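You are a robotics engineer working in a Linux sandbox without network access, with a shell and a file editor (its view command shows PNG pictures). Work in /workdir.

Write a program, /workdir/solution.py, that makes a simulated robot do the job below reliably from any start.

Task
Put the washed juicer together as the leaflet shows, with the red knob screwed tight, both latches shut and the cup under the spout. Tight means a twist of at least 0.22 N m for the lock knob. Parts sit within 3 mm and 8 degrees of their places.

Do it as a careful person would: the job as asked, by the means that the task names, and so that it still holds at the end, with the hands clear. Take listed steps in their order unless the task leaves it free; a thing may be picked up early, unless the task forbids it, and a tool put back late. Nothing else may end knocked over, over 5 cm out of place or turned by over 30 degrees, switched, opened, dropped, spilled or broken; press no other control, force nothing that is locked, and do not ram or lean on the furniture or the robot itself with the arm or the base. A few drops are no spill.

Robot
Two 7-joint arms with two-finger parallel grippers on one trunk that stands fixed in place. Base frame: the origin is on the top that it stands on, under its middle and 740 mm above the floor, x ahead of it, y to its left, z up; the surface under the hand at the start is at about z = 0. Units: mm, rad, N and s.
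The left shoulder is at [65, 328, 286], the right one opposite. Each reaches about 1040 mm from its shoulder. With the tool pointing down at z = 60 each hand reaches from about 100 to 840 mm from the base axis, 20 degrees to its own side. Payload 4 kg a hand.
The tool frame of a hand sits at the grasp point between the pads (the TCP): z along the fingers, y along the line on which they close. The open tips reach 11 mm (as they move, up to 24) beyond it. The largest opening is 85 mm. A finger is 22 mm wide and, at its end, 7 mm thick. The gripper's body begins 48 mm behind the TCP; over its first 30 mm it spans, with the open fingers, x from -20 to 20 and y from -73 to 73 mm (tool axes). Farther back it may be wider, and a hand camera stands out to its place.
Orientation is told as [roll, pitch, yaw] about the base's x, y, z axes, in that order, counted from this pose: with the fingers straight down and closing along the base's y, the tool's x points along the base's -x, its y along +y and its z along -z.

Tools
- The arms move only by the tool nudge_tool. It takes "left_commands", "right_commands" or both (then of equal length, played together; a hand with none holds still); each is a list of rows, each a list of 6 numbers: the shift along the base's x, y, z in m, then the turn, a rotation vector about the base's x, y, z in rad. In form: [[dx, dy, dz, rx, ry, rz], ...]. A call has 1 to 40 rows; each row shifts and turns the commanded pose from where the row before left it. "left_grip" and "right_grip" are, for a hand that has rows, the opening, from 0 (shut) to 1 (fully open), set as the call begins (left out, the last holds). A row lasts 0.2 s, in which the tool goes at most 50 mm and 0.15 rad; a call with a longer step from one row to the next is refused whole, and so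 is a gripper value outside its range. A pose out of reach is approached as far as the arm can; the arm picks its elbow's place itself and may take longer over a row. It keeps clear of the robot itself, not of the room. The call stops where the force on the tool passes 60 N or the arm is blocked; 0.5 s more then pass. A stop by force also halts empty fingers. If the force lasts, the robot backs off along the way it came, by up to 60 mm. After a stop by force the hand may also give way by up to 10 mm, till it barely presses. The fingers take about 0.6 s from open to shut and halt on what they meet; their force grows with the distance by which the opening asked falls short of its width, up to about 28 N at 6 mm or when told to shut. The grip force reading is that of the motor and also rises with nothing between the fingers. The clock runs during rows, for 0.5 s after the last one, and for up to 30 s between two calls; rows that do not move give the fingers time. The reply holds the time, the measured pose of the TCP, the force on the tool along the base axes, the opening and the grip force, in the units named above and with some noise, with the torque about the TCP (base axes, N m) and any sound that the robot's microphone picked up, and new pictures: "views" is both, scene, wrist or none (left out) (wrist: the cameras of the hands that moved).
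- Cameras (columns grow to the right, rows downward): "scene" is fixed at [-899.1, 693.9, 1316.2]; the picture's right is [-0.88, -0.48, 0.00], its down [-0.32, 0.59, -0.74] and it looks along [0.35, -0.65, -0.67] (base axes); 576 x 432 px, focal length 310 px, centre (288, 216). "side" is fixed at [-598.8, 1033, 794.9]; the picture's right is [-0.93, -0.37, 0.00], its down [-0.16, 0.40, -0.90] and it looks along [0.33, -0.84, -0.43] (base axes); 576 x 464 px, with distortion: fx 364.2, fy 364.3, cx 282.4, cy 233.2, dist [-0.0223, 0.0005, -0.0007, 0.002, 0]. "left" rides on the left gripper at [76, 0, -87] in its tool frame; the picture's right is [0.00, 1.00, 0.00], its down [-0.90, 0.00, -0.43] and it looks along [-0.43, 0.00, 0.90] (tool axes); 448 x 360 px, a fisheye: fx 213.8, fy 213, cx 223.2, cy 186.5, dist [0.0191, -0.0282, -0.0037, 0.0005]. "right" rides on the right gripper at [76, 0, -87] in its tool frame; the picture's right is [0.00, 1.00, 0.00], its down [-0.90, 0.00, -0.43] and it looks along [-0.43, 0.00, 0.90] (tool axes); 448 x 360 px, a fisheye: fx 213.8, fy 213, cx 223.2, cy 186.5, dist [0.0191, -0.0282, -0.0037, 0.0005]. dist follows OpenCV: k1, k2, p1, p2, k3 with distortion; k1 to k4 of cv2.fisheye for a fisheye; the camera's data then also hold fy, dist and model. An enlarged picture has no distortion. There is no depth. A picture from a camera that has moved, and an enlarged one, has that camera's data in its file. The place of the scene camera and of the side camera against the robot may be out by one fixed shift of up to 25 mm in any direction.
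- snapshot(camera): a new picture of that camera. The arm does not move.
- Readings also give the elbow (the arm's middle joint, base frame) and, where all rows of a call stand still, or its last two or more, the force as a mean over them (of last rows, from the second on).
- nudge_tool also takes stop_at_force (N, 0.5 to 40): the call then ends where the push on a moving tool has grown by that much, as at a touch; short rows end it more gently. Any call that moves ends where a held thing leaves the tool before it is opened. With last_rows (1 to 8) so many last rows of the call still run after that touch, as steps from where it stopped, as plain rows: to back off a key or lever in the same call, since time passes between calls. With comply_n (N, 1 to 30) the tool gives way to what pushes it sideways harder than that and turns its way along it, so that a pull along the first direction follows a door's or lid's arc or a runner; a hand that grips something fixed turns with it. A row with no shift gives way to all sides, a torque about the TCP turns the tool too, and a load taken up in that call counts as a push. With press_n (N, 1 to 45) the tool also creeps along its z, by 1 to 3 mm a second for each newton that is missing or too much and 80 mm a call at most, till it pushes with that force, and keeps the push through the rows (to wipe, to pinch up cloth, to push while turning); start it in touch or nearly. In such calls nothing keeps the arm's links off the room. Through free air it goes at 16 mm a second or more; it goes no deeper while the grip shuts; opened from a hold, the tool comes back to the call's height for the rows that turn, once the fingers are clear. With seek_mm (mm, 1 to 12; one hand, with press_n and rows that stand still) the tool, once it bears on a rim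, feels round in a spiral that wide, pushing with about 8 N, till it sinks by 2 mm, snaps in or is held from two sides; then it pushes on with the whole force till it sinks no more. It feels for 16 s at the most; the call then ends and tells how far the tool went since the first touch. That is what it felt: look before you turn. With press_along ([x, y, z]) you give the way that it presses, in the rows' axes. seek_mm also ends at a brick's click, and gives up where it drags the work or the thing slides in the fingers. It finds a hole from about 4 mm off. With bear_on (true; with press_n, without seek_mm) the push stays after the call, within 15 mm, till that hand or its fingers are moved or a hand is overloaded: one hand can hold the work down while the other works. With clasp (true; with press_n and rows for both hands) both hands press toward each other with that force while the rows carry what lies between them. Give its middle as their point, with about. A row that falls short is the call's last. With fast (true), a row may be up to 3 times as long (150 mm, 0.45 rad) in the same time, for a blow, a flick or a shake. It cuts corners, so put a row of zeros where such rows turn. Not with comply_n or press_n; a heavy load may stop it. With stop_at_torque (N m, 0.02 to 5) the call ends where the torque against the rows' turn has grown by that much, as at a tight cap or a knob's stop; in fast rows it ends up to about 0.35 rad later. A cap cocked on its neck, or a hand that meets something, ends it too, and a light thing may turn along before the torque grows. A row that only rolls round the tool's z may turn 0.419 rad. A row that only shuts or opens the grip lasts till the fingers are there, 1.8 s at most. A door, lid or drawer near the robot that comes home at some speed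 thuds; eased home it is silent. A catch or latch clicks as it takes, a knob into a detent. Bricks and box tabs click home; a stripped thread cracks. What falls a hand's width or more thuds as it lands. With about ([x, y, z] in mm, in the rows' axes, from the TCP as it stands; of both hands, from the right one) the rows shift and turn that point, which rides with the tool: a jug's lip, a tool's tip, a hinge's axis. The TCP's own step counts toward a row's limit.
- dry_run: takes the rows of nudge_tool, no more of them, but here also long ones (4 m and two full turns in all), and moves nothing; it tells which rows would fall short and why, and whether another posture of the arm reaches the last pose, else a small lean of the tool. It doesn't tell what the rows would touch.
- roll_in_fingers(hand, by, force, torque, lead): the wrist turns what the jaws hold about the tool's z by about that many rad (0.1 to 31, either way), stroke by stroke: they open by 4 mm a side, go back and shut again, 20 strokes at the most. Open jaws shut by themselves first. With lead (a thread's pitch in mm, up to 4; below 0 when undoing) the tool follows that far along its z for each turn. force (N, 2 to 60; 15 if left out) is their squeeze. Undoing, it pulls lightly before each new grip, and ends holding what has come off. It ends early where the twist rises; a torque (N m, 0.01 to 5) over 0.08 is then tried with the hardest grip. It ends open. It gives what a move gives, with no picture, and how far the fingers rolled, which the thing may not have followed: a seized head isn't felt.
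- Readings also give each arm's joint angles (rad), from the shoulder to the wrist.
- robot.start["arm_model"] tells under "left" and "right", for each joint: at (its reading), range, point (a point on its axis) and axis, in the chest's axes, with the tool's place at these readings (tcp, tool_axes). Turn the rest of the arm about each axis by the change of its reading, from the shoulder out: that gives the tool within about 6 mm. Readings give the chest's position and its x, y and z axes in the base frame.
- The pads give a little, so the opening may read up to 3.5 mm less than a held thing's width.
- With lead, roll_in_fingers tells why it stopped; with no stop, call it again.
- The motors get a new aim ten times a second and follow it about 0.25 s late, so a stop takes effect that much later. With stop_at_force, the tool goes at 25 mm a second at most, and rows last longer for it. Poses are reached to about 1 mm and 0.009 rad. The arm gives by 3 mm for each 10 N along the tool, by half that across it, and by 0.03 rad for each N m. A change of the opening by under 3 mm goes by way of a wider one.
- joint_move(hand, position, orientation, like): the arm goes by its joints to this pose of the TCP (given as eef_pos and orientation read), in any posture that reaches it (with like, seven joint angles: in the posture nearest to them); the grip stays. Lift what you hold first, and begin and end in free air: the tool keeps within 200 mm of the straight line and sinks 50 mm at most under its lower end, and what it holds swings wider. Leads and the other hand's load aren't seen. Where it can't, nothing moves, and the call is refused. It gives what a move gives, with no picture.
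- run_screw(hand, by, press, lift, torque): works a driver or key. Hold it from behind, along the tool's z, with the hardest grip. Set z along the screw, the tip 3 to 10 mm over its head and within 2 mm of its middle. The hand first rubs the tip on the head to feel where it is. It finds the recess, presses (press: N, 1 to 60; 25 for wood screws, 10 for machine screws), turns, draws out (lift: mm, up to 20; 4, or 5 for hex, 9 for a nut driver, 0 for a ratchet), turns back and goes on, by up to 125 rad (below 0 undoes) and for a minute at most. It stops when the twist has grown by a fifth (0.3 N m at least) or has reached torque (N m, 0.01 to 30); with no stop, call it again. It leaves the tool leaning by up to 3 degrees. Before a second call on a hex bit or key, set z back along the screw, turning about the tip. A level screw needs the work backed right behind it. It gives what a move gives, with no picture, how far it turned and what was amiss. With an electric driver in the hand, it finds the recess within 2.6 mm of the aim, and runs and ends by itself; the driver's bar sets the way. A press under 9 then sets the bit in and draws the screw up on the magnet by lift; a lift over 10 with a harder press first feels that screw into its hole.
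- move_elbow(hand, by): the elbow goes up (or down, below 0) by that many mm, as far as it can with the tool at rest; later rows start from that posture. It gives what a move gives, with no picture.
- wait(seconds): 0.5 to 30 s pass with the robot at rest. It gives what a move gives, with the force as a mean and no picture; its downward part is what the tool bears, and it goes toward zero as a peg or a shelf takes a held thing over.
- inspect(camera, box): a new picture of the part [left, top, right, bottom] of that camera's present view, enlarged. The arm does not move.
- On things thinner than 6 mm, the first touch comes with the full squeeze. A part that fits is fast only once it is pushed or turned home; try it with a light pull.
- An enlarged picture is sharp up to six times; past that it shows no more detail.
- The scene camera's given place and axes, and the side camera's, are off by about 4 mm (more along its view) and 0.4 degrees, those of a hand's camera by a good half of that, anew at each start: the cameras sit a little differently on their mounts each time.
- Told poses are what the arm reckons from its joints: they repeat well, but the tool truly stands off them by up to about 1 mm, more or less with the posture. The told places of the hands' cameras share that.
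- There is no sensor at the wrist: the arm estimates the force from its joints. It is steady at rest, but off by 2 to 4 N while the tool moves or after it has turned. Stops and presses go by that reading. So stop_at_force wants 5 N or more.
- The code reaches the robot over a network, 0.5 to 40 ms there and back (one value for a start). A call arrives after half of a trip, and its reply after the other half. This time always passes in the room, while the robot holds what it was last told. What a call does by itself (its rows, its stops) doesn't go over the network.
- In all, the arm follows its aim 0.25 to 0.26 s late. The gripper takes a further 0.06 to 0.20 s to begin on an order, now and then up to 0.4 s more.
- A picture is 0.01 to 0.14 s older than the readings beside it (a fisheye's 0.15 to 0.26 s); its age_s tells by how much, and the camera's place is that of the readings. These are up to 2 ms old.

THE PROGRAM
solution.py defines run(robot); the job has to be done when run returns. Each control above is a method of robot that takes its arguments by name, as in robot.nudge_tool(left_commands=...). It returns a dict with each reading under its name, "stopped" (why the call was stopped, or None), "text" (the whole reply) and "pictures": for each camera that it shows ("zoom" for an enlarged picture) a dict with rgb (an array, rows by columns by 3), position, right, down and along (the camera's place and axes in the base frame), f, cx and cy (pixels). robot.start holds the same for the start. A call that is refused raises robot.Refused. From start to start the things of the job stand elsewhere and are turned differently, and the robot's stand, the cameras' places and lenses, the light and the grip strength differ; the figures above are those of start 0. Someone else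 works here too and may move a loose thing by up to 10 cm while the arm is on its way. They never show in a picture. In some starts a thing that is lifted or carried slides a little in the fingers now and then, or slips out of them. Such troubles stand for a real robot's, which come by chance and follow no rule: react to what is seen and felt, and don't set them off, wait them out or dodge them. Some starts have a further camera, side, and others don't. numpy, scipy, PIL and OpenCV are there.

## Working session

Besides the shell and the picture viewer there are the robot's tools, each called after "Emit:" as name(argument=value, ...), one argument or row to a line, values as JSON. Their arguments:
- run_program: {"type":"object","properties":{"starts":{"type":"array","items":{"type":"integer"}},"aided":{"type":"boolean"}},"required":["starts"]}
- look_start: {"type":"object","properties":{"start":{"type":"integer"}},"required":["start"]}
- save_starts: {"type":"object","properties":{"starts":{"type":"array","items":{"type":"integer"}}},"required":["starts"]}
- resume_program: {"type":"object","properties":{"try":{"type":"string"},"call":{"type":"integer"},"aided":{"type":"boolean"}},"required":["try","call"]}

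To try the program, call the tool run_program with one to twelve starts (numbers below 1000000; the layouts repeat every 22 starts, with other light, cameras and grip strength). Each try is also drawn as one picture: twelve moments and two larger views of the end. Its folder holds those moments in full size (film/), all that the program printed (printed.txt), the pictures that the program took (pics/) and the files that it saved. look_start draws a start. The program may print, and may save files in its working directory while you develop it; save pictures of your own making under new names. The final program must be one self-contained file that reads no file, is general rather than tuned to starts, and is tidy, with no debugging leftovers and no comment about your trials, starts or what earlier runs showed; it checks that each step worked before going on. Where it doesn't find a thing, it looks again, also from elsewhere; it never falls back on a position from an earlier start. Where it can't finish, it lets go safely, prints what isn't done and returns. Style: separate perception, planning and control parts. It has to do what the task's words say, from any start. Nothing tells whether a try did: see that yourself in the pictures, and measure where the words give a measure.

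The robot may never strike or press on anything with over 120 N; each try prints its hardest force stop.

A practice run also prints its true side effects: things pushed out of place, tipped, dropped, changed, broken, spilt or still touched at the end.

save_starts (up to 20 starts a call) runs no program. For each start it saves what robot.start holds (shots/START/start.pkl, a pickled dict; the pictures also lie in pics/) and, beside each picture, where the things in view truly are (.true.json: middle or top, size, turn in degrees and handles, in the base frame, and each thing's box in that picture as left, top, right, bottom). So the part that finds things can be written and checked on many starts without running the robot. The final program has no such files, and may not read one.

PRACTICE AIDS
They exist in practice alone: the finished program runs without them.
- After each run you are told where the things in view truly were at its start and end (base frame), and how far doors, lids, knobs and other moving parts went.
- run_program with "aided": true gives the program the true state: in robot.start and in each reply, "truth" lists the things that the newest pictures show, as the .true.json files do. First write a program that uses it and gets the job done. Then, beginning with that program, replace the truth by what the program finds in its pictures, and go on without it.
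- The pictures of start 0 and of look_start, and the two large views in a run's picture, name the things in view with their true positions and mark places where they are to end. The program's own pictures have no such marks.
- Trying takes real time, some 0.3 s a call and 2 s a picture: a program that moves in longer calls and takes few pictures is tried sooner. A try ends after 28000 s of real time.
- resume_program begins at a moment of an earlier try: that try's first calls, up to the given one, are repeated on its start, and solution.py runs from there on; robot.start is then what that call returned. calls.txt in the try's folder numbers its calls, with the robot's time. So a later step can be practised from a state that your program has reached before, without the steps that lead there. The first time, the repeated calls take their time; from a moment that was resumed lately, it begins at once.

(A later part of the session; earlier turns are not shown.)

```bash
cd /workdir; wc -l src/*.py; ls tools
```

```text
   114 src/a_geometry.py
   157 src/b_shapes.py
   282 src/c_models.py
   224 src/d_vision.py
   259 src/e_search.py
   688 src/f_planning.py
   139 src/g_control.py
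   101 src/h_arms.py
   261 src/i_looking.py
   315 src/j_job.py
  2540 total
__pycache__
build.py
common.py
ctx.sh
d1.py
d10.py
d11.py
d2.py
d3.py
d4.py
d5.py
d6.py
d7.py
d8.py
d9.py
dev.py
dims.py
ed.py
explore2.py
fits.py
fl.py
hooks.py
j1.py
j2.py
layouts.py
mosaic.py
p1.py
p2.py
p3.py
p4.py
protos.py
q.py
r1.py
r2.py
r3.py
rect.py
s1.py
s2.py
s3.py
s4.py
s5.py
s6.py
sc.py
show.py
sv.py
t1.py
t10.py
t11.py
t2.py
t3.py
t4.py
t5.py
t6.py
t7.py
t8.py
t9.py
tile.py
top.py
truth.py
x1.py
x2.py
x3.py
x4.py
x5.py
```

```bash
cd /workdir; cat src/e_search.py
```

```text
from d_vision import *

# ======================================================================================
# Perception, part 2: finding a shape near where it is expected
# ======================================================================================


def grid(counts):
    return np.stack(np.meshgrid(*(np.arange(-n, n + 1) for n in counts), indexing="ij"), -1).astype(float)


def likely_poses(views, shape, pose, span, swing, others, about, keep=3):
    """The poses that suit the views best, within `span` mm and `swing` rad in the x-y plane of `about`."""
    traces = [t for t in (Trace(v, shape, pose, others, 5.0, 90) for v in views) if len(t)]
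    if not traces:
        return []
    held = inverse(about) @ pose
    lever = max(np.linalg.norm(apply(held, t.points)[:, :2], axis=1).mean() for t in traces)
    pixel = min(t.view.scale(apply(pose, t.points.mean(0))) for t in traces)

    def poses(moves):
        out = np.tile(np.eye(4), (len(moves), 1, 1))
        out[:, :3, :3], out[:, :2, 3] = axis_turns(2, moves[:, 2] / lever), moves[:, :2]
        return about @ out @ held

    def merit(moves, step):
        chunks = np.array_split(moves, len(moves) // 400 + 1)
        return np.concatenate([sum(t.response(poses(chunk), round(0.45 * step / pixel, 1)).sum(-1) for t in traces)
                               for chunk in chunks])

    step = max(span / 7, swing * lever / 10, 3 * pixel)
    moves = grid([math.ceil(span / step)] * 2 + [math.ceil(swing * lever / step)]) * step
    merits = merit(moves.reshape(-1, 3), step).reshape(moves.shape[:-1])
    peaks = merits == ndimage.maximum_filter(merits, 3)
    best = moves[peaks][np.argsort(-merits[peaks])[:keep]]
    while step > 3 * pixel:
        step /= 2
        around = grid((2, 2, 2 if swing else 0)).reshape(-1, 3) * step
        best = [move + around[merit(move + around, step).argmax()] for move in best]
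    return list(poses(np.array(best)))


Finding = collections.namedtuple("Finding", "pose score points")
CERTAIN, SURE, LIKELY, DOUBTFUL, FAINT = 0.85, 0.7, 0.52, 0.4, 0.3
STANDING = (5, 5, 0.7, 0.004, 0.004, 0.1)
LYING = (5, 5, 1.0, 0.025, 0.025, 0.1)
IN_FINGERS = (2.5, 2.5, 0.6, 0.02, 0.03, 0.08)
TWISTED = (2.0, 1.0, 1.5, 0.03, 0.04, 0.06)


def locate(views, shape, pose, span, swing, loose, others=None, about=None, enough=SURE):
    """The best fit of the shape around `pose`; see `likely_poses` and `fit`."""
    about = pose if about is None else about
    best = Finding(pose, 0.0, 0)
    for start in likely_poses(views, shape, pose, span, swing, others, about):
        if best.score < enough and (not best.points or gap(start, best.pose)[0] > 1.0):
            found = fit(views, shape, start, loose, others, about=start @ inverse(pose) @ about)
            best = max(best, Finding(found, *agreement(views, shape, found, others)), key=lambda finding: finding.score)
    return best


# ======================================================================================
# Perception, part 3: finding things anywhere on the table
# ======================================================================================

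CELL = 2.5
LEVEL = 8.0


def level_edges(view, known):
    """The view's edges as they would run on a level plane, times their weight, and that weight."""
    field = view.field(0)
    angle = np.arctan2(field[..., 1], field[..., 0]) / 2
    u, v = ((np.indices(view.size[::-1])[::-1] - view.centre[:, None, None]) / view.f).astype(np.float32)
    axes = view.pose[:3, :3].astype(np.float32)
    across = np.dstack([np.cos(angle), np.sin(angle), -u * np.cos(angle) - v * np.sin(angle)]) @ axes[:2].T
    doubled = 2 * np.arctan2(across[..., 1], across[..., 0])
    steepness = -(axes[2, 0] * u + axes[2, 1] * v + axes[2, 2]) / np.sqrt(1 + u * u + v * v)
    weight = np.clip(steepness - 0.3, 0, 1) ** 2 * (1 - cv2.dilate(view.covered(np.concatenate([known, view.blockers])), None, iterations=3))
    blur = CELL * view.f / view.eye[2]
    strength = np.hypot(field[..., 0], field[..., 1]) * weight * math.sqrt(1 + blur * blur / 2.5)
    return cv2.GaussianBlur(np.dstack([strength * np.cos(doubled), strength * np.sin(doubled), weight]), (0, 0), blur)


@functools.lru_cache(maxsize=None)
def top_edges(shape):
    """Points on the edges that show from above, and the way that each runs."""
    corners = shape.triangles.reshape(-1, 3)
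    reach = np.abs(corners[:, :2]).max() * 1.4
    above = View(dict(rgb=np.zeros((200, 200, 3), np.uint8), f=100 * 1500 / reach, cx=100, cy=100,
                      position=(0, 0, 1500), right=(1, 0, 0), down=(0, -1, 0), along=(0, 0, -1)))
    trace = Trace(above, shape, np.eye(4), step=0.5, most=5000)
    keep = np.flatnonzero(np.abs(trace.along[:, 2]) < 0.85)
    keep = keep[np.linspace(0, len(keep) - 1, 110).astype(int)]
    return trace.points[keep], np.arctan2(trace.along[keep, 1], trace.along[keep, 0])


class Overview:
    """The edges of many views, laid on level planes over a patch of the table, with known things left out."""

    def __init__(self, views, low, high, known):
        self.views, self.low = views, np.array(low, float)
        self.count = np.ceil((np.array(high) - low) / CELL).astype(int)
        self.layers = [(view, level_edges(view, known)) for view in views]
        self._levels = {}

    def level(self, number):
        """The two halves of the edge field on one level, each indexed by x and y."""
        if number not in self._levels:
            plane = np.array([[0, CELL, self.low[0]], [CELL, 0, self.low[1]], [0, 0, number * LEVEL], [0, 0, 1]])
            total = np.zeros((*self.count, 3), np.float32)
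            for view, layer in self.layers:
                lens = np.array([[view.f, 0, view.centre[0]], [0, view.f, view.centre[1]], [0, 0, 1]])
                total += cv2.warpPerspective(layer, lens @ inverse(view.pose)[:3] @ plane, tuple(self.count[::-1]),
                                             flags=cv2.INTER_LINEAR | cv2.WARP_INVERSE_MAP)
            self._levels[number] = np.moveaxis(total[..., :2] / (total[..., 2:] + 0.05), -1, 0).astype(np.float16, order="C")
        return self._levels[number].astype(np.float32)

    def candidates(self, shape, period, most, yaws=None):
        """The upright poses at which the shape's edges are borne out best."""
        points, headings = top_edges(shape)
        lever = np.linalg.norm(points[:, :2], axis=1).mean()
        stride = 2 if lever > 55 else 1
        if yaws is None:
            yaws = np.linspace(0, period, math.ceil(period * lever / (1.6 * CELL * stride)) or 1, endpoint=False)
        pad = int(np.linalg.norm(points[:, :2], axis=1).max() / CELL / stride) + 2
        numbers = np.round(points[:, 2] / LEVEL).astype(int)
        numbers = np.where(numbers > 18, numbers // 4 * 4 + 1, numbers)
        fields = {n: [np.pad(cv2.blur(plane, (stride * 2 - 1,) * 2)[::stride, ::stride], pad) for plane in self.level(n)]
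                  for n in set(numbers)}
        rows, columns = -(-self.count // stride)
        best, best_yaw = np.full((rows, columns), -np.inf, np.float32), np.zeros((rows, columns), np.float32)
        for yaw in yaws:
            total = np.zeros_like(best)
            cells = np.round(apply(turn(z=yaw), points)[:, :2] / CELL / stride).astype(int) + pad
            for (i, j), number, heading in zip(cells, numbers, 2 * (headings + yaw)):
                for plane, share in zip(fields[number], (-math.cos(heading), -math.sin(heading))):
                    cv2.scaleAdd(plane[i:i + rows, j:j + columns], share, total, total)
            best_yaw[total > best] = yaw
            best = np.maximum(best, total)
        peaks = np.argwhere(best == ndimage.maximum_filter(best, int(lever / CELL / stride) + 3))
        peaks = peaks[np.argsort(-best[tuple(peaks.T)])[:most]]
        return np.array([upright(*(self.low + peak * CELL * stride), 0, best_yaw[tuple(peak)]) for peak in peaks])

    def clutter(self, known):
        """Points on low things that no known footprint accounts for."""
        busy = (cv2.blur((np.hypot(*self.level(1)) > 0.75).astype(np.float32), (5, 5)) > 0.35).astype(np.uint8)
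        explained = np.zeros_like(busy)
        for outline in known:
            cv2.fillConvexPoly(explained, ((outline - self.low) / CELL).astype(np.int32)[..., ::-1].copy(), 1)
        busy[cv2.dilate(explained, None, iterations=9) > 0] = 0
        spots = self.low + 2 * CELL * np.argwhere(busy[::2, ::2])
        return np.concatenate([ring(spots, z) for z in (4, 14, 24)])


def unlikeness(seen, tint):
    """0 to 1: how far a colour is from the tint, which may show paler or deeper."""
    off = np.linalg.norm(seen - np.outer(np.linspace(0.7, 2.7, 21), tint), axis=1).min()
    return 1 - math.exp(-(off / 0.11) ** 2)


def locate_resting(view, part, pose, span, others):
    """The best fit of a part that may have slid and turned on the table."""
    turns = bool(part.period) or math.sin(tilt_of(pose)) > 0.3
    swing = min(span * 1.3 / part.radius, 0.3) if turns else 0
    loose = np.multiply(STANDING if is_upright(pose) else LYING, (1, 1, 1, 1, 1, turns))
    return locate([view], part.shape, pose, span, swing, loose, others, shift(*apply(pose, part.middle)[:2]))


def tinted(view, part, found):
    """The finding, with a lower score if its colour is wrong or its badge looks no greener than the rest."""
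    body = None if part.tint is None else view.tint(part.shape.solid(found.pose))
    if body is None:
        return found
    unlike = unlikeness(body, part.tint)
    if part.badge is not None and unit(view.eye - found.pose[:3, 3]) @ found.pose[:3, 2] > 0.3:
        badge = view.tint(part.badge.solid(found.pose))
        unlike = max(unlike, 0.5 if badge is None else min(1 - (body[0] - badge[0]) / 0.03, 1))
    return found._replace(score=found.score * (1 - 0.5 * unlike))


def evidence(found):
    """How many more points speak for a finding than against it; in doubt, a part is taken to stand upright."""
    return (2 * found.score - 1 + 0.15 * is_upright(found.pose)) * found.points


def keyed(view, part, pose, others):
    """The pose, turned about the part's axis to where the view bears out its key."""
    if part.key is None or not is_upright(pose):
        return pose
    poses = [pose @ turn(z=angle) for angle in np.linspace(-part.period / 2, part.period / 2, 21)]
    best = max(poses, key=lambda option: Trace(view, part.key, option, others, 2.0).response(option, 1.0).sum())
    return fit([view], part.key, best, (0, 0, 0, 0, 0, 0.05), others, (3, 2))


def recognise(views, part, start, others):
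    """Fits the part around `start` in each view by itself, as cameras may disagree, and pools what they tell."""
    middle = apply(start, part.middle)
    views = [view for view in views if view.inside(view.project(middle), -0.3 * part.radius / view.scale(middle))]
    findings = [tinted(view, part, locate_resting(view, part, start, 9, others)) for view in views]
    skin = part.shape.skin(8.0)
    samples = [apply(f.pose, skin[::len(skin) // 80 + 1]) for f in findings]
    shown = [(view.inside(view.project(spots)) & ~view.hidden(spots, others)).mean() for view, spots in zip(views, samples)]
    weights = [f.score ** 3 * f.points * share ** 3 for f, share in zip(findings, shown)]
    points = sum(f.points for f in findings)
    if not sum(weights):
        return Finding(start, 0.0, points)
    x, y, change, score = np.average([(*f.pose[:2, 3], yaw_of(f.pose @ inverse(start)), f.score) for f in findings], 0, weights)
    trust = points / (points + 6) * min(0.5 + sum(shown), 1)
    return Finding(frame((x, y, start[2, 3]), rot(UP * change) @ start[:3, :3]), score * trust, points)


def footprint(shape, pose):
    return cv2.convexHull(apply(pose, shape.triangles.reshape(-1, 3))[:, :2].astype(np.float32))


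def search(overview, part, rest, things, plausible, yaws=None):
    """The likeliest place of the part in that rest among the known things; `plausible` rates poses from 0 to 1."""
    solids = np.concatenate([shape.solid(pose) for shape, pose in things])
    taken = [footprint(shape, pose) for shape, pose in things if shape not in (LATCH, MOTOR.shape, MAST)]
    best, tries = Finding(None, LIKELY - 0.03, 0), max(6, round(750 / part.radius))
    starts = overview.candidates(rest.shape, rest.period, 80, yaws) @ rest.pose
    for start in sorted(starts, key=lambda pose: plausible(pose) < 0.82):
        middle = apply(start, part.middle)
        vacant = all(cv2.pointPolygonTest(outline, middle[:2].tolist(), True) < -10 for outline in taken)
        if tries and vacant and best.score < min(SURE, plausible(start)):
            near = np.linalg.norm(solids[:, 0, :2] - middle[:2], axis=1) < part.radius + 330
            found = max((recognise(overview.views, part, pose, solids[near]) for pose in part.look_alikes(start)),
                        key=lambda finding: finding.score)
            found = found._replace(score=found.score * plausible(start))
            best = found if found.score > best.score + 0.03 else best
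            tries -= 1
    return best


def locate_held(view, part, pose, tool):
    """The best fit of a part in the fingers, where it may have slid, swung or twisted; a wide swing needs good evidence."""
    pads = tool @ turn(x=math.pi / 2)
    unmoved = fit([view], part.shape, pose, IN_FINGERS, reaches=(12, 8, 5, 3, 2, 1.5), about=pads)
    best = Finding(unmoved, *agreement([view], part.shape, unmoved))
    for span, swing, about, loose in ((5, 0.1, pads, IN_FINGERS), (3, 0.14, tool, TWISTED), (16, 0.55, pads, IN_FINGERS)):
        if best.score < CERTAIN:
            start = best.pose if best.score > DOUBTFUL and about is tool else pose
            again = locate([view], part.shape, start, span, swing, loose, about=about, enough=CERTAIN)
            best = again if again.score > best.score + 0.03 + 0.3 * gap(again.pose, best.pose)[1] else best
    return best


def locate_seated(views, part, seat, others):
    """The best fit of a part at its seat, or short of it on the way in."""
    loose = (*part.play, 0.03, 0.03, 0.04 if part.period else 0)
    way_out = np.eye(3)[part.play.argmax()] * (-1 if part is DRAWER else 1)
    best = Finding(seat, 0.0, 0)
    for short in (0, 4, 8, 13, 19):
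        if best.score < CERTAIN:
            pose = fit(views, part.shape, seat @ shift(*short * way_out), loose, others, (7, 4, 2.5, 1.5))
            found = Finding(pose, *agreement(views, part.shape, pose, others))
            best = found if found.score > best.score + 0.04 else best
    return best
```

```bash
cd /workdir; cat src/i_looking.py
```

```text
from h_arms import *

# ======================================================================================
# Control, part 3: looking, which keeps the scene up to date
# ======================================================================================

LARGE_FIRST = ((BOWL,), (DISH, BASKET, COVER, DRAWER, COLLAR, CUP), (PUSHER, KNOB, COUPLING, TIP))
FACING_THE_ROBOT = np.radians(np.arange(-114, -65, 1.5))


class Lookout:
    def __init__(self, arms):
        self.arms, self.scene = arms, arms.scene
        self.mistaken = collections.defaultdict(list)
        self.upset, self.seen_close = set(), set()

    def past_arms(self, hand, view):
        """The view, with both arms and the hand's load counted as hiding what lies behind them."""
        balls = [self.arms.balls(each)[:11 if each is hand else None] for each in self.arms.hands.values()]
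        view.blockers = np.concatenate([view.blockers, ball_triangles(np.concatenate(balls))])
        if hand.load is not None:
            view.blockers = np.concatenate([view.blockers, hand.load.part.shape.solid(hand.tool @ hand.load.pose)])
        return view

    def look(self, hand, points, margin):
        return self.past_arms(hand, hand.look(points, margin))

    def scan(self, stations):
        """Views of the table from each of the stations that a hand can reach."""
        views = []
        for tool in stations:
            cost, name = min((self.scene.reach(name, tool)[0][0] + 2 * (name != self.scene.busy), name) for name in HANDS)
            if np.isfinite(cost) and self.scene.room([tool], FULL_OPENING)[0] > 20:
                hand = self.arms.use(name)
                self.arms.travel(hand, tool, FULL_OPENING)
                hand.nudge([STILL])
                views += [self.past_arms(hand, hand.picture((aside, -0.44), 0.56)) for aside in (0.5, -0.48)]
        return views

    def overview(self, views, without=()):
        eyes = np.array([view.eye[:2] for view in views])
        known = np.concatenate([shape.solid(pose) for shape, pose in self.scene.all_but(without)])
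        return Overview(views, (-130, eyes[:, 1].min() - 330), (790, eyes[:, 1].max() + 330), known)

    def survey(self, near=None):
        """Finds the motor unit and all loose parts; after a mishap, it first looks only around `near`."""
        scene, views = self.scene, []
        for stations in survey_rounds(near):
            fresh = self.scan(stations)
            views += fresh
            if fresh:
                self.seek_juicer(views)
                self.revisit(fresh, scene.loose())
                self.seek_parts(views, LIKELY - 0.03 if len(views) > 4 else SURE - 0.08)
            missing = [part.name for part in [MOTOR] + scene.loose() if scene.pose(part) is None]
            if not missing:
                if scene.table is None:
                    scene.mark_out_table()
                    scene.clutter = self.overview(views).clutter(scene.footprints())
                return
        raise Lost("not found: " + ", ".join(missing))

    def seek_juicer(self, views):
        """Searches for the motor unit, with what is built on it, unless the views leave it where it was."""
        scene, whole, pose = self.scene, MOTOR, self.scene.pose(MOTOR)
        if pose is not None:
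            whole = Part(MOTOR.name, scene.assembly_shape())
            found = recognise(views, whole, upright(*pose[:2, 3], 0, yaw_of(pose)), scene.solids(pose[:3, 3], scene.assembly))
            note("revisit", MOTOR, found)
            if found.score > DOUBTFUL or found.points < 2 * whole.radius:
                return
        found = search(self.overview(views, scene.assembly), whole, whole.rests[0], scene.all_but(scene.assembly), lambda _: 1.0)
        note("found", MOTOR, found)
        if found.pose is not None and pose is not None:
            scene.move(MOTOR, found.pose)
        elif found.pose is not None:
            scene.put(MOTOR, found.pose)
            for side in (1, -1):
                scene.put_latch(side, LATCH_OPEN)

    def seek_parts(self, views, least):
        """Searches the views for the parts that have no known place; a finding has to score over `least`."""
        scene = self.scene
        for group in LARGE_FIRST if scene.pose(MOTOR) is not None else ():
            missing = [part for part in group if part in scene.loose() and scene.pose(part) is None]
            overview = self.overview(views) if missing else None
            for part in missing:
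                self.seek_part(overview, part, least)
            if BOWL in missing and scene.table is None:
                self.seek_leaflets(self.overview(views))

    def seek_part(self, overview, part, least):
        """Searches for one part; once the work has begun, it may also have fallen over."""
        scene, findings = self.scene, []
        for rest in part.rests[:1 if scene.table is None else None]:
            if all(found.score < CERTAIN for found in findings):
                findings.append(search(overview, part, rest, scene.things.values(), functools.partial(self.plausible, part)))
                note("found", part, findings[-1], tilt_of(rest.pose))
        best = max(findings, key=lambda found: found.score + 0.04 * (found.pose is not None and is_upright(found.pose)))
        if best.pose is not None and best.score > least:
            scene.put(part, best.pose)
            scene.sweep(part)
        if scene.table is not None:
            self.upset.add(part)

    def plausible(self, part, pose):
        """A part is less likely far from the motor unit, on old clutter, and where a close look did not bear it out."""
        middle = apply(pose, part.middle)
        remote = np.clip((np.linalg.norm(middle - self.scene.pose(MOTOR)[:3, 3]) - 620) / 200, 0, 1)
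        cluttered = (np.linalg.norm(self.scene.clutter[:, :2] - middle[:2], axis=1) < 0.7 * part.radius).sum() > 9
        mistakes = sum(gap(pose, other)[0] < 20 for other in self.mistaken[part])
        return (1 - 0.2 * remote) * 0.8 ** (cluttered and part in self.seen_close) * 0.85 ** mistakes

    def doubt(self, part):
        """Gives up the belief in a part's place."""
        self.mistaken[part].append(self.scene.pose(part))
        self.scene.take(part)

    def seek_leaflets(self, overview):
        """Finds the leaflets that stand behind the work, to keep clear of them."""
        scene = self.scene
        for _ in range(3):
            found = search(overview, LEAFLET, LEAFLET.rests[0], scene.things.values(),
                           lambda pose: float(pose[0, 3] > scene.pose(MOTOR)[0, 3] + 140), FACING_THE_ROBOT)
            note("leaflet", found)
            if found.score < 0.64:
                return
            scene.things[f"leaflet {len(scene.things)}"] = (LEAFLET.shape, found.pose)

    def revisit(self, views, parts):
        """Measures again those of the parts that the views show, and forgets the places of those that are gone."""
        scene = self.scene
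        for part in parts:
            pose = scene.pose(part)
            if pose is not None:
                found = recognise(views, part, pose, scene.solids(pose[:3, 3], [part.name]))
                note("revisit", part, found)
                if found.score > LIKELY:
                    scene.put(part, found.pose)
                elif found.score < FAINT and found.points > 1.5 * part.radius:
                    scene.take(part)

    def calibrate(self, hand):
        """Finds how the camera truly sits on the hand, from views of one thing with the wrist turned."""
        scene = self.scene
        for part in [MOTOR] + sorted(scene.loose(), key=lambda part: -part.radius * bool(part.tint)):
            pose = scene.pose(part)
            whole = Part(part.name, scene.assembly_shape()) if part is MOTOR else part
            spot = apply(pose, (0, part.middle[1] / 2, 0))
            tools = np.array([frame((*spot[:2], max(whole.height + 90, 200)), rot(UP * a) @ TOOL_DOWN) for a in ALL_ROUND])
            cost, angles = scene.reach(hand.name, tools)
            cost[scene.clearance(tools, FULL_OPENING, scene.cloud(spot, 250, spacing=8.0)) < 15] = np.inf
            if np.isfinite(cost).sum() < 12:
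                continue
            views, sign = [], math.copysign(1, hand.posture[6])
            for roll in (2.1 * sign, 0, -2.1 * sign):
                self.arms.travel(hand, tools[np.argmin(np.abs(angles[:, 6] - roll) + 1e3 * np.isinf(cost))], FULL_OPENING)
                hand.nudge([STILL])
                views += [self.look(hand, apply(pose, whole.box), 12), self.look(hand, apply(pose, UP * whole.height * 0.8), 75)]
            others = scene.solids(spot, scene.assembly if part is MOTOR else [part.name])
            start = slid(pose, locate_resting(views[2], whole, pose, 15, others).pose)
            fitted = fit(views, whole.shape, start, (5, 5, 0.3, 0.002, 0.002, 0.05 * bool(part.period)), others,
                         (20, 14, 9, 5, 3, 2, 1.5), mount_loose=(3, 3, 3, 0.006, 0.006, 0.006))
            score = agreement(views, whole.shape, fitted, others)[0]
            note("calibrated", hand.name, part, Finding(fitted, score, 0), hand.mount[:3, 3], rotvec(hand.mount[:3, :3]) * 57.3)
            if score > LIKELY:
                scene.move(part, slid(pose, fitted))
                hand.calibrated = True
                return
            hand.mount[:] = np.eye(4)

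    def look_round(self, hand, part):
        """Measures the neighbours of a part that the hand is about to take."""
        scene = self.scene
        near = [other for other in scene.loose()
                if other is not part and gap(scene.pose(other), scene.pose(part))[0] < 170 + other.radius]
        if near:
            self.revisit([self.past_arms(hand, hand.picture((0, -0.15), 0.95))], near)
        for other in near:
            if scene.pose(other) is None:
                raise Mishap(f"the {other.name} is not where it was")

    def sight(self, hand, part, span):
        """Measures a loose part from close by; gives its pose as this camera sees it."""
        scene = self.scene
        pose = scene.pose(part)
        view, others = self.look(hand, apply(pose, part.box), span), scene.solids(pose[:3, 3], [part.name])
        starts = part.look_alikes(pose, part in self.upset)
        findings = [locate_resting(view, part, start, span, others) for start in starts]
        note("twins", [round(evidence(f)) for f in findings]) if len(findings) > 1 else None
        best = np.argmax([evidence(found) for found in findings])
        pose, found = starts[best], tinted(view, part, findings[best])
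        note("sight", part, found)
        if found.score < DOUBTFUL:
            self.doubt(part)
            raise Mishap(f"the {part.name} is not where it was")
        self.seen_close.add(part)
        scene.put(part, slid(pose, keyed(view, part, found.pose, others)))
        return shift(z=found.pose[2, 3] - pose[2, 3]) @ scene.pose(part)

    def sight_assembly(self, hand, points, margin):
        """Measures the juicer as built so far, in a wide view and a close one of the points; gives these views."""
        scene = self.scene
        motor = scene.pose(MOTOR)
        motor = upright(*motor[:2, 3], 0, yaw_of(motor))
        views = [self.look(hand, apply(motor, (10, -40, 100)), 150), self.look(hand, points, margin)]
        shape, others = scene.assembly_shape(), scene.solids(motor[:3, 3], scene.assembly)
        for span, swing in ((8, 0.04), (110, 0.5)):
            found = locate(views, shape, motor, span, swing, (4, 4, 0.35, 0.002, 0.002, 0.03), others)
            note("assembly", MOTOR, found)
            if found.score > DOUBTFUL:
                scene.move(MOTOR, found.pose)
                return views
        raise Mishap("the juicer is not where it was")

    def sight_seat(self, hand, part):
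        """Measures the juicer, and then the mate of the part more closely."""
        scene, mate = self.scene, part.mate
        seat = scene.seats(part)[0]
        views = self.sight_assembly(hand, seat[:3, 3] + UP * min(part.height, part.mouth), min(part.radius + 25, 90))
        others = scene.solids(seat[:3, 3], [mate.name])
        pose = fit(views, mate.shape, scene.pose(mate), (0.8, 0.8, 0.3, 0.002, 0.002, 0.03), others, (3, 2, 1.5))
        note("mate", mate, Finding(pose, *agreement(views, mate.shape, pose, others)))
        scene.move(mate, pose)

    def sight_load(self, hand):
        """Measures how the part sits in the fingers; tells whether it could be made out."""
        part, held, grasp = hand.load
        pose = hand.tool @ held
        found = locate_held(hand.look(apply(pose, part.box), 6), part, pose, hand.tool)
        note("load", part, found, "slid", (inverse(hand.tool) @ found.pose @ grasp.tool)[:3, 3], rotvec((inverse(hand.tool) @ found.pose @ grasp.tool)[:3, :3]) * 57.3, hand.width)
        if found.score > FAINT:
            hand.load = Load(part, inverse(hand.tool) @ found.pose, grasp)
        return found.score > FAINT

    def is_home(self, hand, part):
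        """Measures a part that was let go at its seat, and tells whether it sits there."""
        scene = self.scene
        views = self.sight_assembly(hand, apply(scene.pose(part), part.box), 10)
        seat = scene.nearest_seat(part, scene.pose(part))
        found = locate_seated(views, part, seat, scene.solids(seat[:3, 3], [part.name]))
        distance, angle = gap(seat @ shift(*part.middle), found.pose @ shift(*part.middle))
        note("check", part, found, (inverse(seat) @ found.pose)[:3, 3], distance, angle)
        if found.score < FAINT:
            scene.take(part)
            raise Mishap(f"the {part.name} is not at its seat")
        home = distance < 2.7 and angle < 0.1
        scene.put(part, seat if home else found.pose)
        return home

    def is_shut(self, hand, side):
        """Whether the picture bears out that latch better shut than ajar."""
        scene = self.scene
        motor = scene.pose(MOTOR)
        view, others = self.look(hand, apply(motor, (100 * side, -68, 135)), 60), scene.solids(motor[:3, 3], [f"latch {side}"])
        angles = np.linspace(0, LATCH_OPEN, 16)
        poses = [fit([view], LATCH, motor @ latch_pose(side, a), (0.6, 0.6, 0.4, 0, 0.01, 0), others, (4, 2)) for a in angles]
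        scores = [agreement([view], LATCH, pose, others)[0] for pose in poses]
        note("latch scores", np.round(scores, 2))
        scene.put_latch(side, angles[np.argmax(scores)])
        return np.argmax(scores) <= 1
```

```bash
cd /workdir; cat src/j_job.py
```

```text
from i_looking import *

# ======================================================================================
# Control, part 4: the job
# ======================================================================================

TRIES_PER_STEP = 12
TRIES_AT_SEAT = 4
SCREWING_CALLS = 7
THREAD_PITCH = 1.25
TIGHTENING_TORQUE, LEAST_TORQUE = 0.32, 0.26


class Job:
    def __init__(self, robot):
        self.arms = Arms(robot)
        self.scene, self.lookout = self.arms.scene, Lookout(self.arms)
        self.failed = collections.defaultdict(list)

    def ready(self, name):
        """The hand, with the table to itself and its camera's seat known."""
        hand = self.arms.use(name)
        if not hand.calibrated:
            self.lookout.calibrate(hand)
        return hand

    # ---- taking and leaving

    def take(self, part, pick):
        """Picks the part up; tells whether it stood as the plan had it."""
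        scene, lookout = self.scene, self.lookout
        hand, grasp = self.ready(pick.hand), pick.grasp
        tool = scene.pose(part) @ grasp.tool
        self.arms.travel(hand, shift(*pick.lift) @ tool, pick.opening, [tool])
        lookout.look_round(hand, part)
        above, around = hand.tool, scene.cloud(tool[:3, 3], 300, part.name)
        for span in (14, 6):
            tool = lookout.sight(hand, part, span) @ grasp.tool
            way_in = np.array([shift(*share * pick.lift) @ tool for share in (0.4, 0.2, 0.1, 0)])
            if gap(hand.tool, tool)[1] > 0.35 or scene.clearance(way_in, pick.opening, around).min() < 0.5:
                hand.go(above, within=2.0)
                return False
            hand.go(way_in[0], within=1.2)
        self.seize(hand, part, grasp, tool)
        hand.follow([shift(*pick.lift) @ tool], 18)
        self.check_load(hand)
        return True

    def check_load(self, hand):
        if not self.lookout.sight_load(hand):
            raise Mishap(f"the {hand.load.part.name} cannot be made out in the fingers")

    def seize(self, hand, part, grasp, tool):
        """Brings the open fingers round the part and shuts them."""
        hand.go(tool, 5, 0.8, stop_at_force=10)
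        hand.clasp(grasp.width, part.squeeze)
        note("shut", hand.width, grasp.width, hand.grip_force)
        if not max(grasp.width - 5, 1.0) < hand.width < grasp.width + 3.5 or hand.grip_force < LEAST_HOLD:
            raise Mishap(f"the fingers missed the {part.name}")
        self.scene.take(part)
        hand.load = Load(part, inverse(grasp.tool), grasp)

    def let_go(self, hand, opening, far=False):
        if hand.load is not None:
            self.scene.put(hand.load.part, hand.tool @ hand.load.pose)
            hand.load = None
        hand.grip(opening)
        way = way_out(hand.tool, far)
        hand.follow(way[1:-2], 10)
        hand.follow(way[-1:], 25)

    def carry(self, hand, place):
        """Takes the load to where its way into the place begins."""
        tools = [hand.holding_at(shift(*offset) @ place.target) for offset in (*place.lead, (0, 0, 0))]
        self.arms.travel(hand, tools[0], onward=tools[1:])

    def set_down(self, hand, place):
        part, _, grasp = hand.load
        self.carry(hand, place)
        doubt = 2 if self.lookout.sight_load(hand) else 25
        hand.follow([hand.holding_at(shift(z=8 + doubt) @ place.target)], 20)
        hand.follow([hand.holding_at(shift(z=1 - doubt) @ place.target)], 2, stop_at_force=7)
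        self.let_go(hand, place.opening, not grasp.fits)
        self.scene.put(part, slid(place.target, self.scene.pose(part)))
        self.lookout.sight(hand, part, 8)

    def hand_over(self, giver, meeting):
        """Passes the load to the other hand in the air. Whatever happens, one hand ends parked and empty."""
        arms, scene, part = self.arms, self.scene, giver.load.part
        arms.travel(giver, giver.holding_at(meeting.pose))
        self.check_load(giver)
        tool = giver.tool @ giver.load.pose @ meeting.grasp.tool
        leaving, opening = arms.hold_still(giver), meeting.opening
        try:
            arms.travel(leaving, tool @ shift(z=-HAND_OVER_RUN), opening, [tool])
            leaving.go(tool @ shift(z=-35), 12, 1.0, stop_at_force=10)
            self.seize(leaving, part, meeting.grasp, tool)
            leaving, opening = giver, meeting.release
        finally:
            leaving.load = None
            leaving.grip(opening)
            leaving.follow([leaving.tool @ shift(z=-HAND_OVER_RUN)], 15)
            arms.leave_alone(leaving)
        self.check_load(arms.busy)

    # ---- fitting

    def aim(self, hand, place):
        """Lines the load up above its seat; gives the seat."""
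        part = hand.load.part
        for _ in range(3):
            self.check_load(hand)
            self.lookout.sight_seat(hand, part)
            seat = self.scene.nearest_seat(part, hand.tool @ hand.load.pose)
            above = hand.holding_at(shift(*place.lead[0]) @ seat)
            distance, angle = gap(hand.tool, above)
            note("aim", distance, angle)
            if distance < 4 and angle < 0.05:
                break
            hand.go(above, within=1.0)
        return seat

    def lead_in(self, hand, lead, seat):
        """Brings the load to just before its seat; tells whether it met nothing on the way."""
        part, tool = hand.load.part, hand.holding_at(seat)
        try:
            if len(lead) > 1:
                hand.go(shift(*lead[0]) @ tool, within=1.0)
            hand.go(shift(*lead[1] if len(lead) > 1 else UP * (part.thread + part.mouth + 4)) @ tool, 5, stop_at_force=12)
        except Stopped:
            note("stopped on the lead", hand.tool[:3, 3] - tool[:3, 3], hand.force)
            return False
        return True

    def push_in(self, hand, lead, seat, feeling):
        """Presses the load into its seat, or onto the start of its thread; tells whether it went all the way."""
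        part = hand.load.part
        tool = hand.holding_at(shift(z=part.thread) @ seat)
        if len(lead) > 1:
            inward = -unit(lead[1] * (1, 1, 0))
            hand.follow([shift(*(inward * 2 + UP * lead[1, 2])) @ tool], 3, stop_at_force=10)
        else:
            inward = -UP
            hand.follow([shift(z=-2 if part.push else -0.7) @ tool], 2, stop_at_force=9)
        note("in", part, Finding(hand.tool @ hand.load.pose, 0, 0), hand.tool[:3, 3] - tool[:3, 3], hand.force, hand.stopped, hand.heard)

        def short():
            return (tool[:3, 3] - hand.tool[:3, 3]) @ inward

        if feeling and short() > 2.5:
            hand.press(inward, 9, seek_mm=4)
            note("sought", hand.tool[:3, 3] - tool[:3, 3], hand.force, hand.stopped, hand.heard)
        for _ in range(4 if part.push else 0):
            before = short()
            hand.press(inward, part.push)
            note("pressed", part, Finding(hand.tool @ hand.load.pose, 0, 0), hand.tool[:3, 3] - tool[:3, 3], hand.force, hand.stopped, hand.heard)
            if before - short() < 0.5 or short() < -3:
                break
        return short() < 4

    def fit_in(self, hand, place):
        """Puts the load into its seat, and takes it out for another try where it is not home."""
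        part, _, grasp = hand.load
        self.carry(hand, place)
        for attempt in range(TRIES_AT_SEAT):
            seat = self.aim(hand, place)
            if self.lead_in(hand, place.lead, seat) and self.push_in(hand, place.lead, seat, attempt > 0):
                if part.thread:
                    self.screw(hand, seat)
                self.let_go(hand, place.opening)
                if self.lookout.is_home(hand, part):
                    self.scene.assembly.append(part.name)
                    return
                hand.go(shift(z=45) @ self.scene.pose(part) @ grasp.tool, within=1.0)
                self.seize(hand, part, grasp, self.scene.pose(part) @ grasp.tool)
                if part.thread:
                    self.unscrew(hand)
            self.pull_out(hand, place.lead, seat)
        raise Mishap(f"the {part.name} does not go in")

    def pull_out(self, hand, lead, seat):
        """Takes the load back along as much of the lead as it has come."""
        tool = frame(hand.holding_at(seat)[:3, 3], hand.tool[:3, :3])
        behind = [offset for offset in lead[:0:-1] if tool[2, 3] + offset[2] > hand.tool[2, 3] - 5] + [lead[0]]
        if not hand.follow([shift(*offset) @ tool for offset in behind], 8):
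            raise Mishap(f"the {hand.load.part.name} is stuck")

    def screw(self, hand, seat):
        part, hand.load = hand.load.part, None
        self.scene.put(part, seat)
        for call in range(SCREWING_CALLS):
            turned = hand.roll(31, TIGHTENING_TORQUE if call < SCREWING_CALLS - 2 else LEAST_TORQUE, THREAD_PITCH)
            note("rolled", turned, hand.stopped, hand.tool[:3, 3])
            if "twist" in hand.stopped and turned < 0.5:
                return
        raise Mishap(f"the {part.name} does not get tight")

    def unscrew(self, hand):
        for _ in range(SCREWING_CALLS):
            hand.roll(-31, 2 * TIGHTENING_TORQUE, -THREAD_PITCH)
            note("unrolled", hand.stopped, hand.tool[:3, 3], hand.width)
            if hand.width < hand.load.grasp.width + 2:
                return
        raise Mishap(f"the {hand.load.part.name} does not come off")

    # ---- the steps

    def get_ready(self):
        for name in HANDS:
            self.arms.park(self.arms.use(name))
        self.lookout.survey()
        return True

    def assemble(self, part):
        """Takes one more move towards fitting the part; tells whether it is home."""
        move = plan_step(self.scene, part, self.failed[part])
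        if move is None:
            self.scene.clutter = self.scene.clutter[:0]
            self.lookout.doubt(part)
            raise Mishap(f"there is no way to handle the {part.name}")
        pick, place, home, meeting = move
        note("plan", part.name, pick.hand, pick.opening, pick.lift, pick.grasp.tool[:3, 3], pick.grasp.tool[:3, 2], pick.grasp.width, place.lead, place.opening, home)
        try:
            if self.take(part, pick):
                if meeting is not None:
                    self.hand_over(self.arms.busy, meeting)
                (self.fit_in if home else self.set_down)(self.arms.busy, place)
        except Mishap:
            self.failed[part].append(pick.grasp)
            raise
        return part.name in self.scene.assembly

    def shut_latch(self, side):
        """Pushes one latch home with the shut fingers; tells whether it took."""
        scene = self.scene
        plan = plan_latch(scene, side)
        if plan is None:
            raise Mishap("there is no way to reach the latch")
        hand, before = self.ready(plan[0]), scene.pose(MOTOR)
        self.arms.travel(hand, shift(z=60) @ before @ plan[1][0], 0, before @ plan[1][[0, -1]])
        self.lookout.sight_assembly(hand, apply(scene.pose(MOTOR), (0, 0, 180)), 70)
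        tools = scene.pose(MOTOR) @ plan[1]
        hand.go(tools[0], 5, 1.0, stop_at_force=10)
        hand.follow(tools[1:], 3, stop_at_force=25)
        clicked = "click" in hand.heard
        note("latch", side, (inverse(tools[-1]) @ hand.tool)[:3, 3], hand.force, hand.stopped, hand.heard)
        hand.follow([shift(*12 * side * scene.pose(MOTOR)[:3, 0]) @ hand.tool], 6)
        hand.follow([shift(z=60) @ hand.tool], 25)
        shut = self.lookout.is_shut(hand, side) or clicked
        if shut:
            scene.put_latch(side, 0.0)
        return shut

    def steps(self):
        """The leaflet's steps, each as its name and a call that tells whether it is done."""
        steps = [(f"fit the {part.name}", functools.partial(self.assemble, part)) for part in PARTS]
        latches = [(f"shut the latch {where}", functools.partial(self.shut_latch, side))
                   for side, where in ((1, "by the spout"), (-1, "opposite the spout"))]
        after_cover = PARTS.index(COVER) + 1
        return [("find the parts", self.get_ready)] + steps[:after_cover] + latches + steps[after_cover:]

    # ---- the whole

    def free_hand(self):
        """Stands what the busy hand holds on the table, or opens it and backs off."""
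        hand = self.arms.busy
        if hand.load is not None:
            part, held, grasp = hand.load
            place = plan_set_down(self.scene, hand.name, hand.tool[:3, 3], part, grasp._replace(tool=inverse(held)))
            if place is not None:
                return self.set_down(hand, place)
            hand.follow([shift(z=-hand.tool[2, 3]) @ hand.tool], 5, stop_at_force=7)
        self.let_go(hand, hand.width + 10)

    def achieve(self, step):
        """Tries a step till it is done, and takes stock after each mishap."""
        trouble = None
        for _ in range(TRIES_PER_STEP):
            try:
                if trouble is not None:
                    self.free_hand()
                    self.lookout.survey(trouble)
                    trouble = None
                if step():
                    return
            except Mishap as mishap:
                note("MISHAP", mishap)
                print(f"Trying again: {mishap}.")
                trouble = self.arms.busy.tool[:3, 3]
        raise Lost("too many tries failed")

    def work(self):
        steps = self.steps()
        try:
            while steps:
                self.achieve(steps[0][1])
                del steps[0]
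        except Lost as reason:
            note("GIVING UP", reason)
            print(f"Giving up, {reason}. Not done: {'; '.join(name for name, _ in steps)}.")
        self.withdraw()

    def withdraw(self):
        """Leaves the hands empty and clear of the work."""
        hand = self.arms.busy
        try:
            if hand.load is not None:
                self.free_hand()
            self.arms.park(hand)
        except Mishap as mishap:
            print(f"The {hand.name} hand could not withdraw: {mishap}.")


def run(robot):
    Job(robot).work()
```

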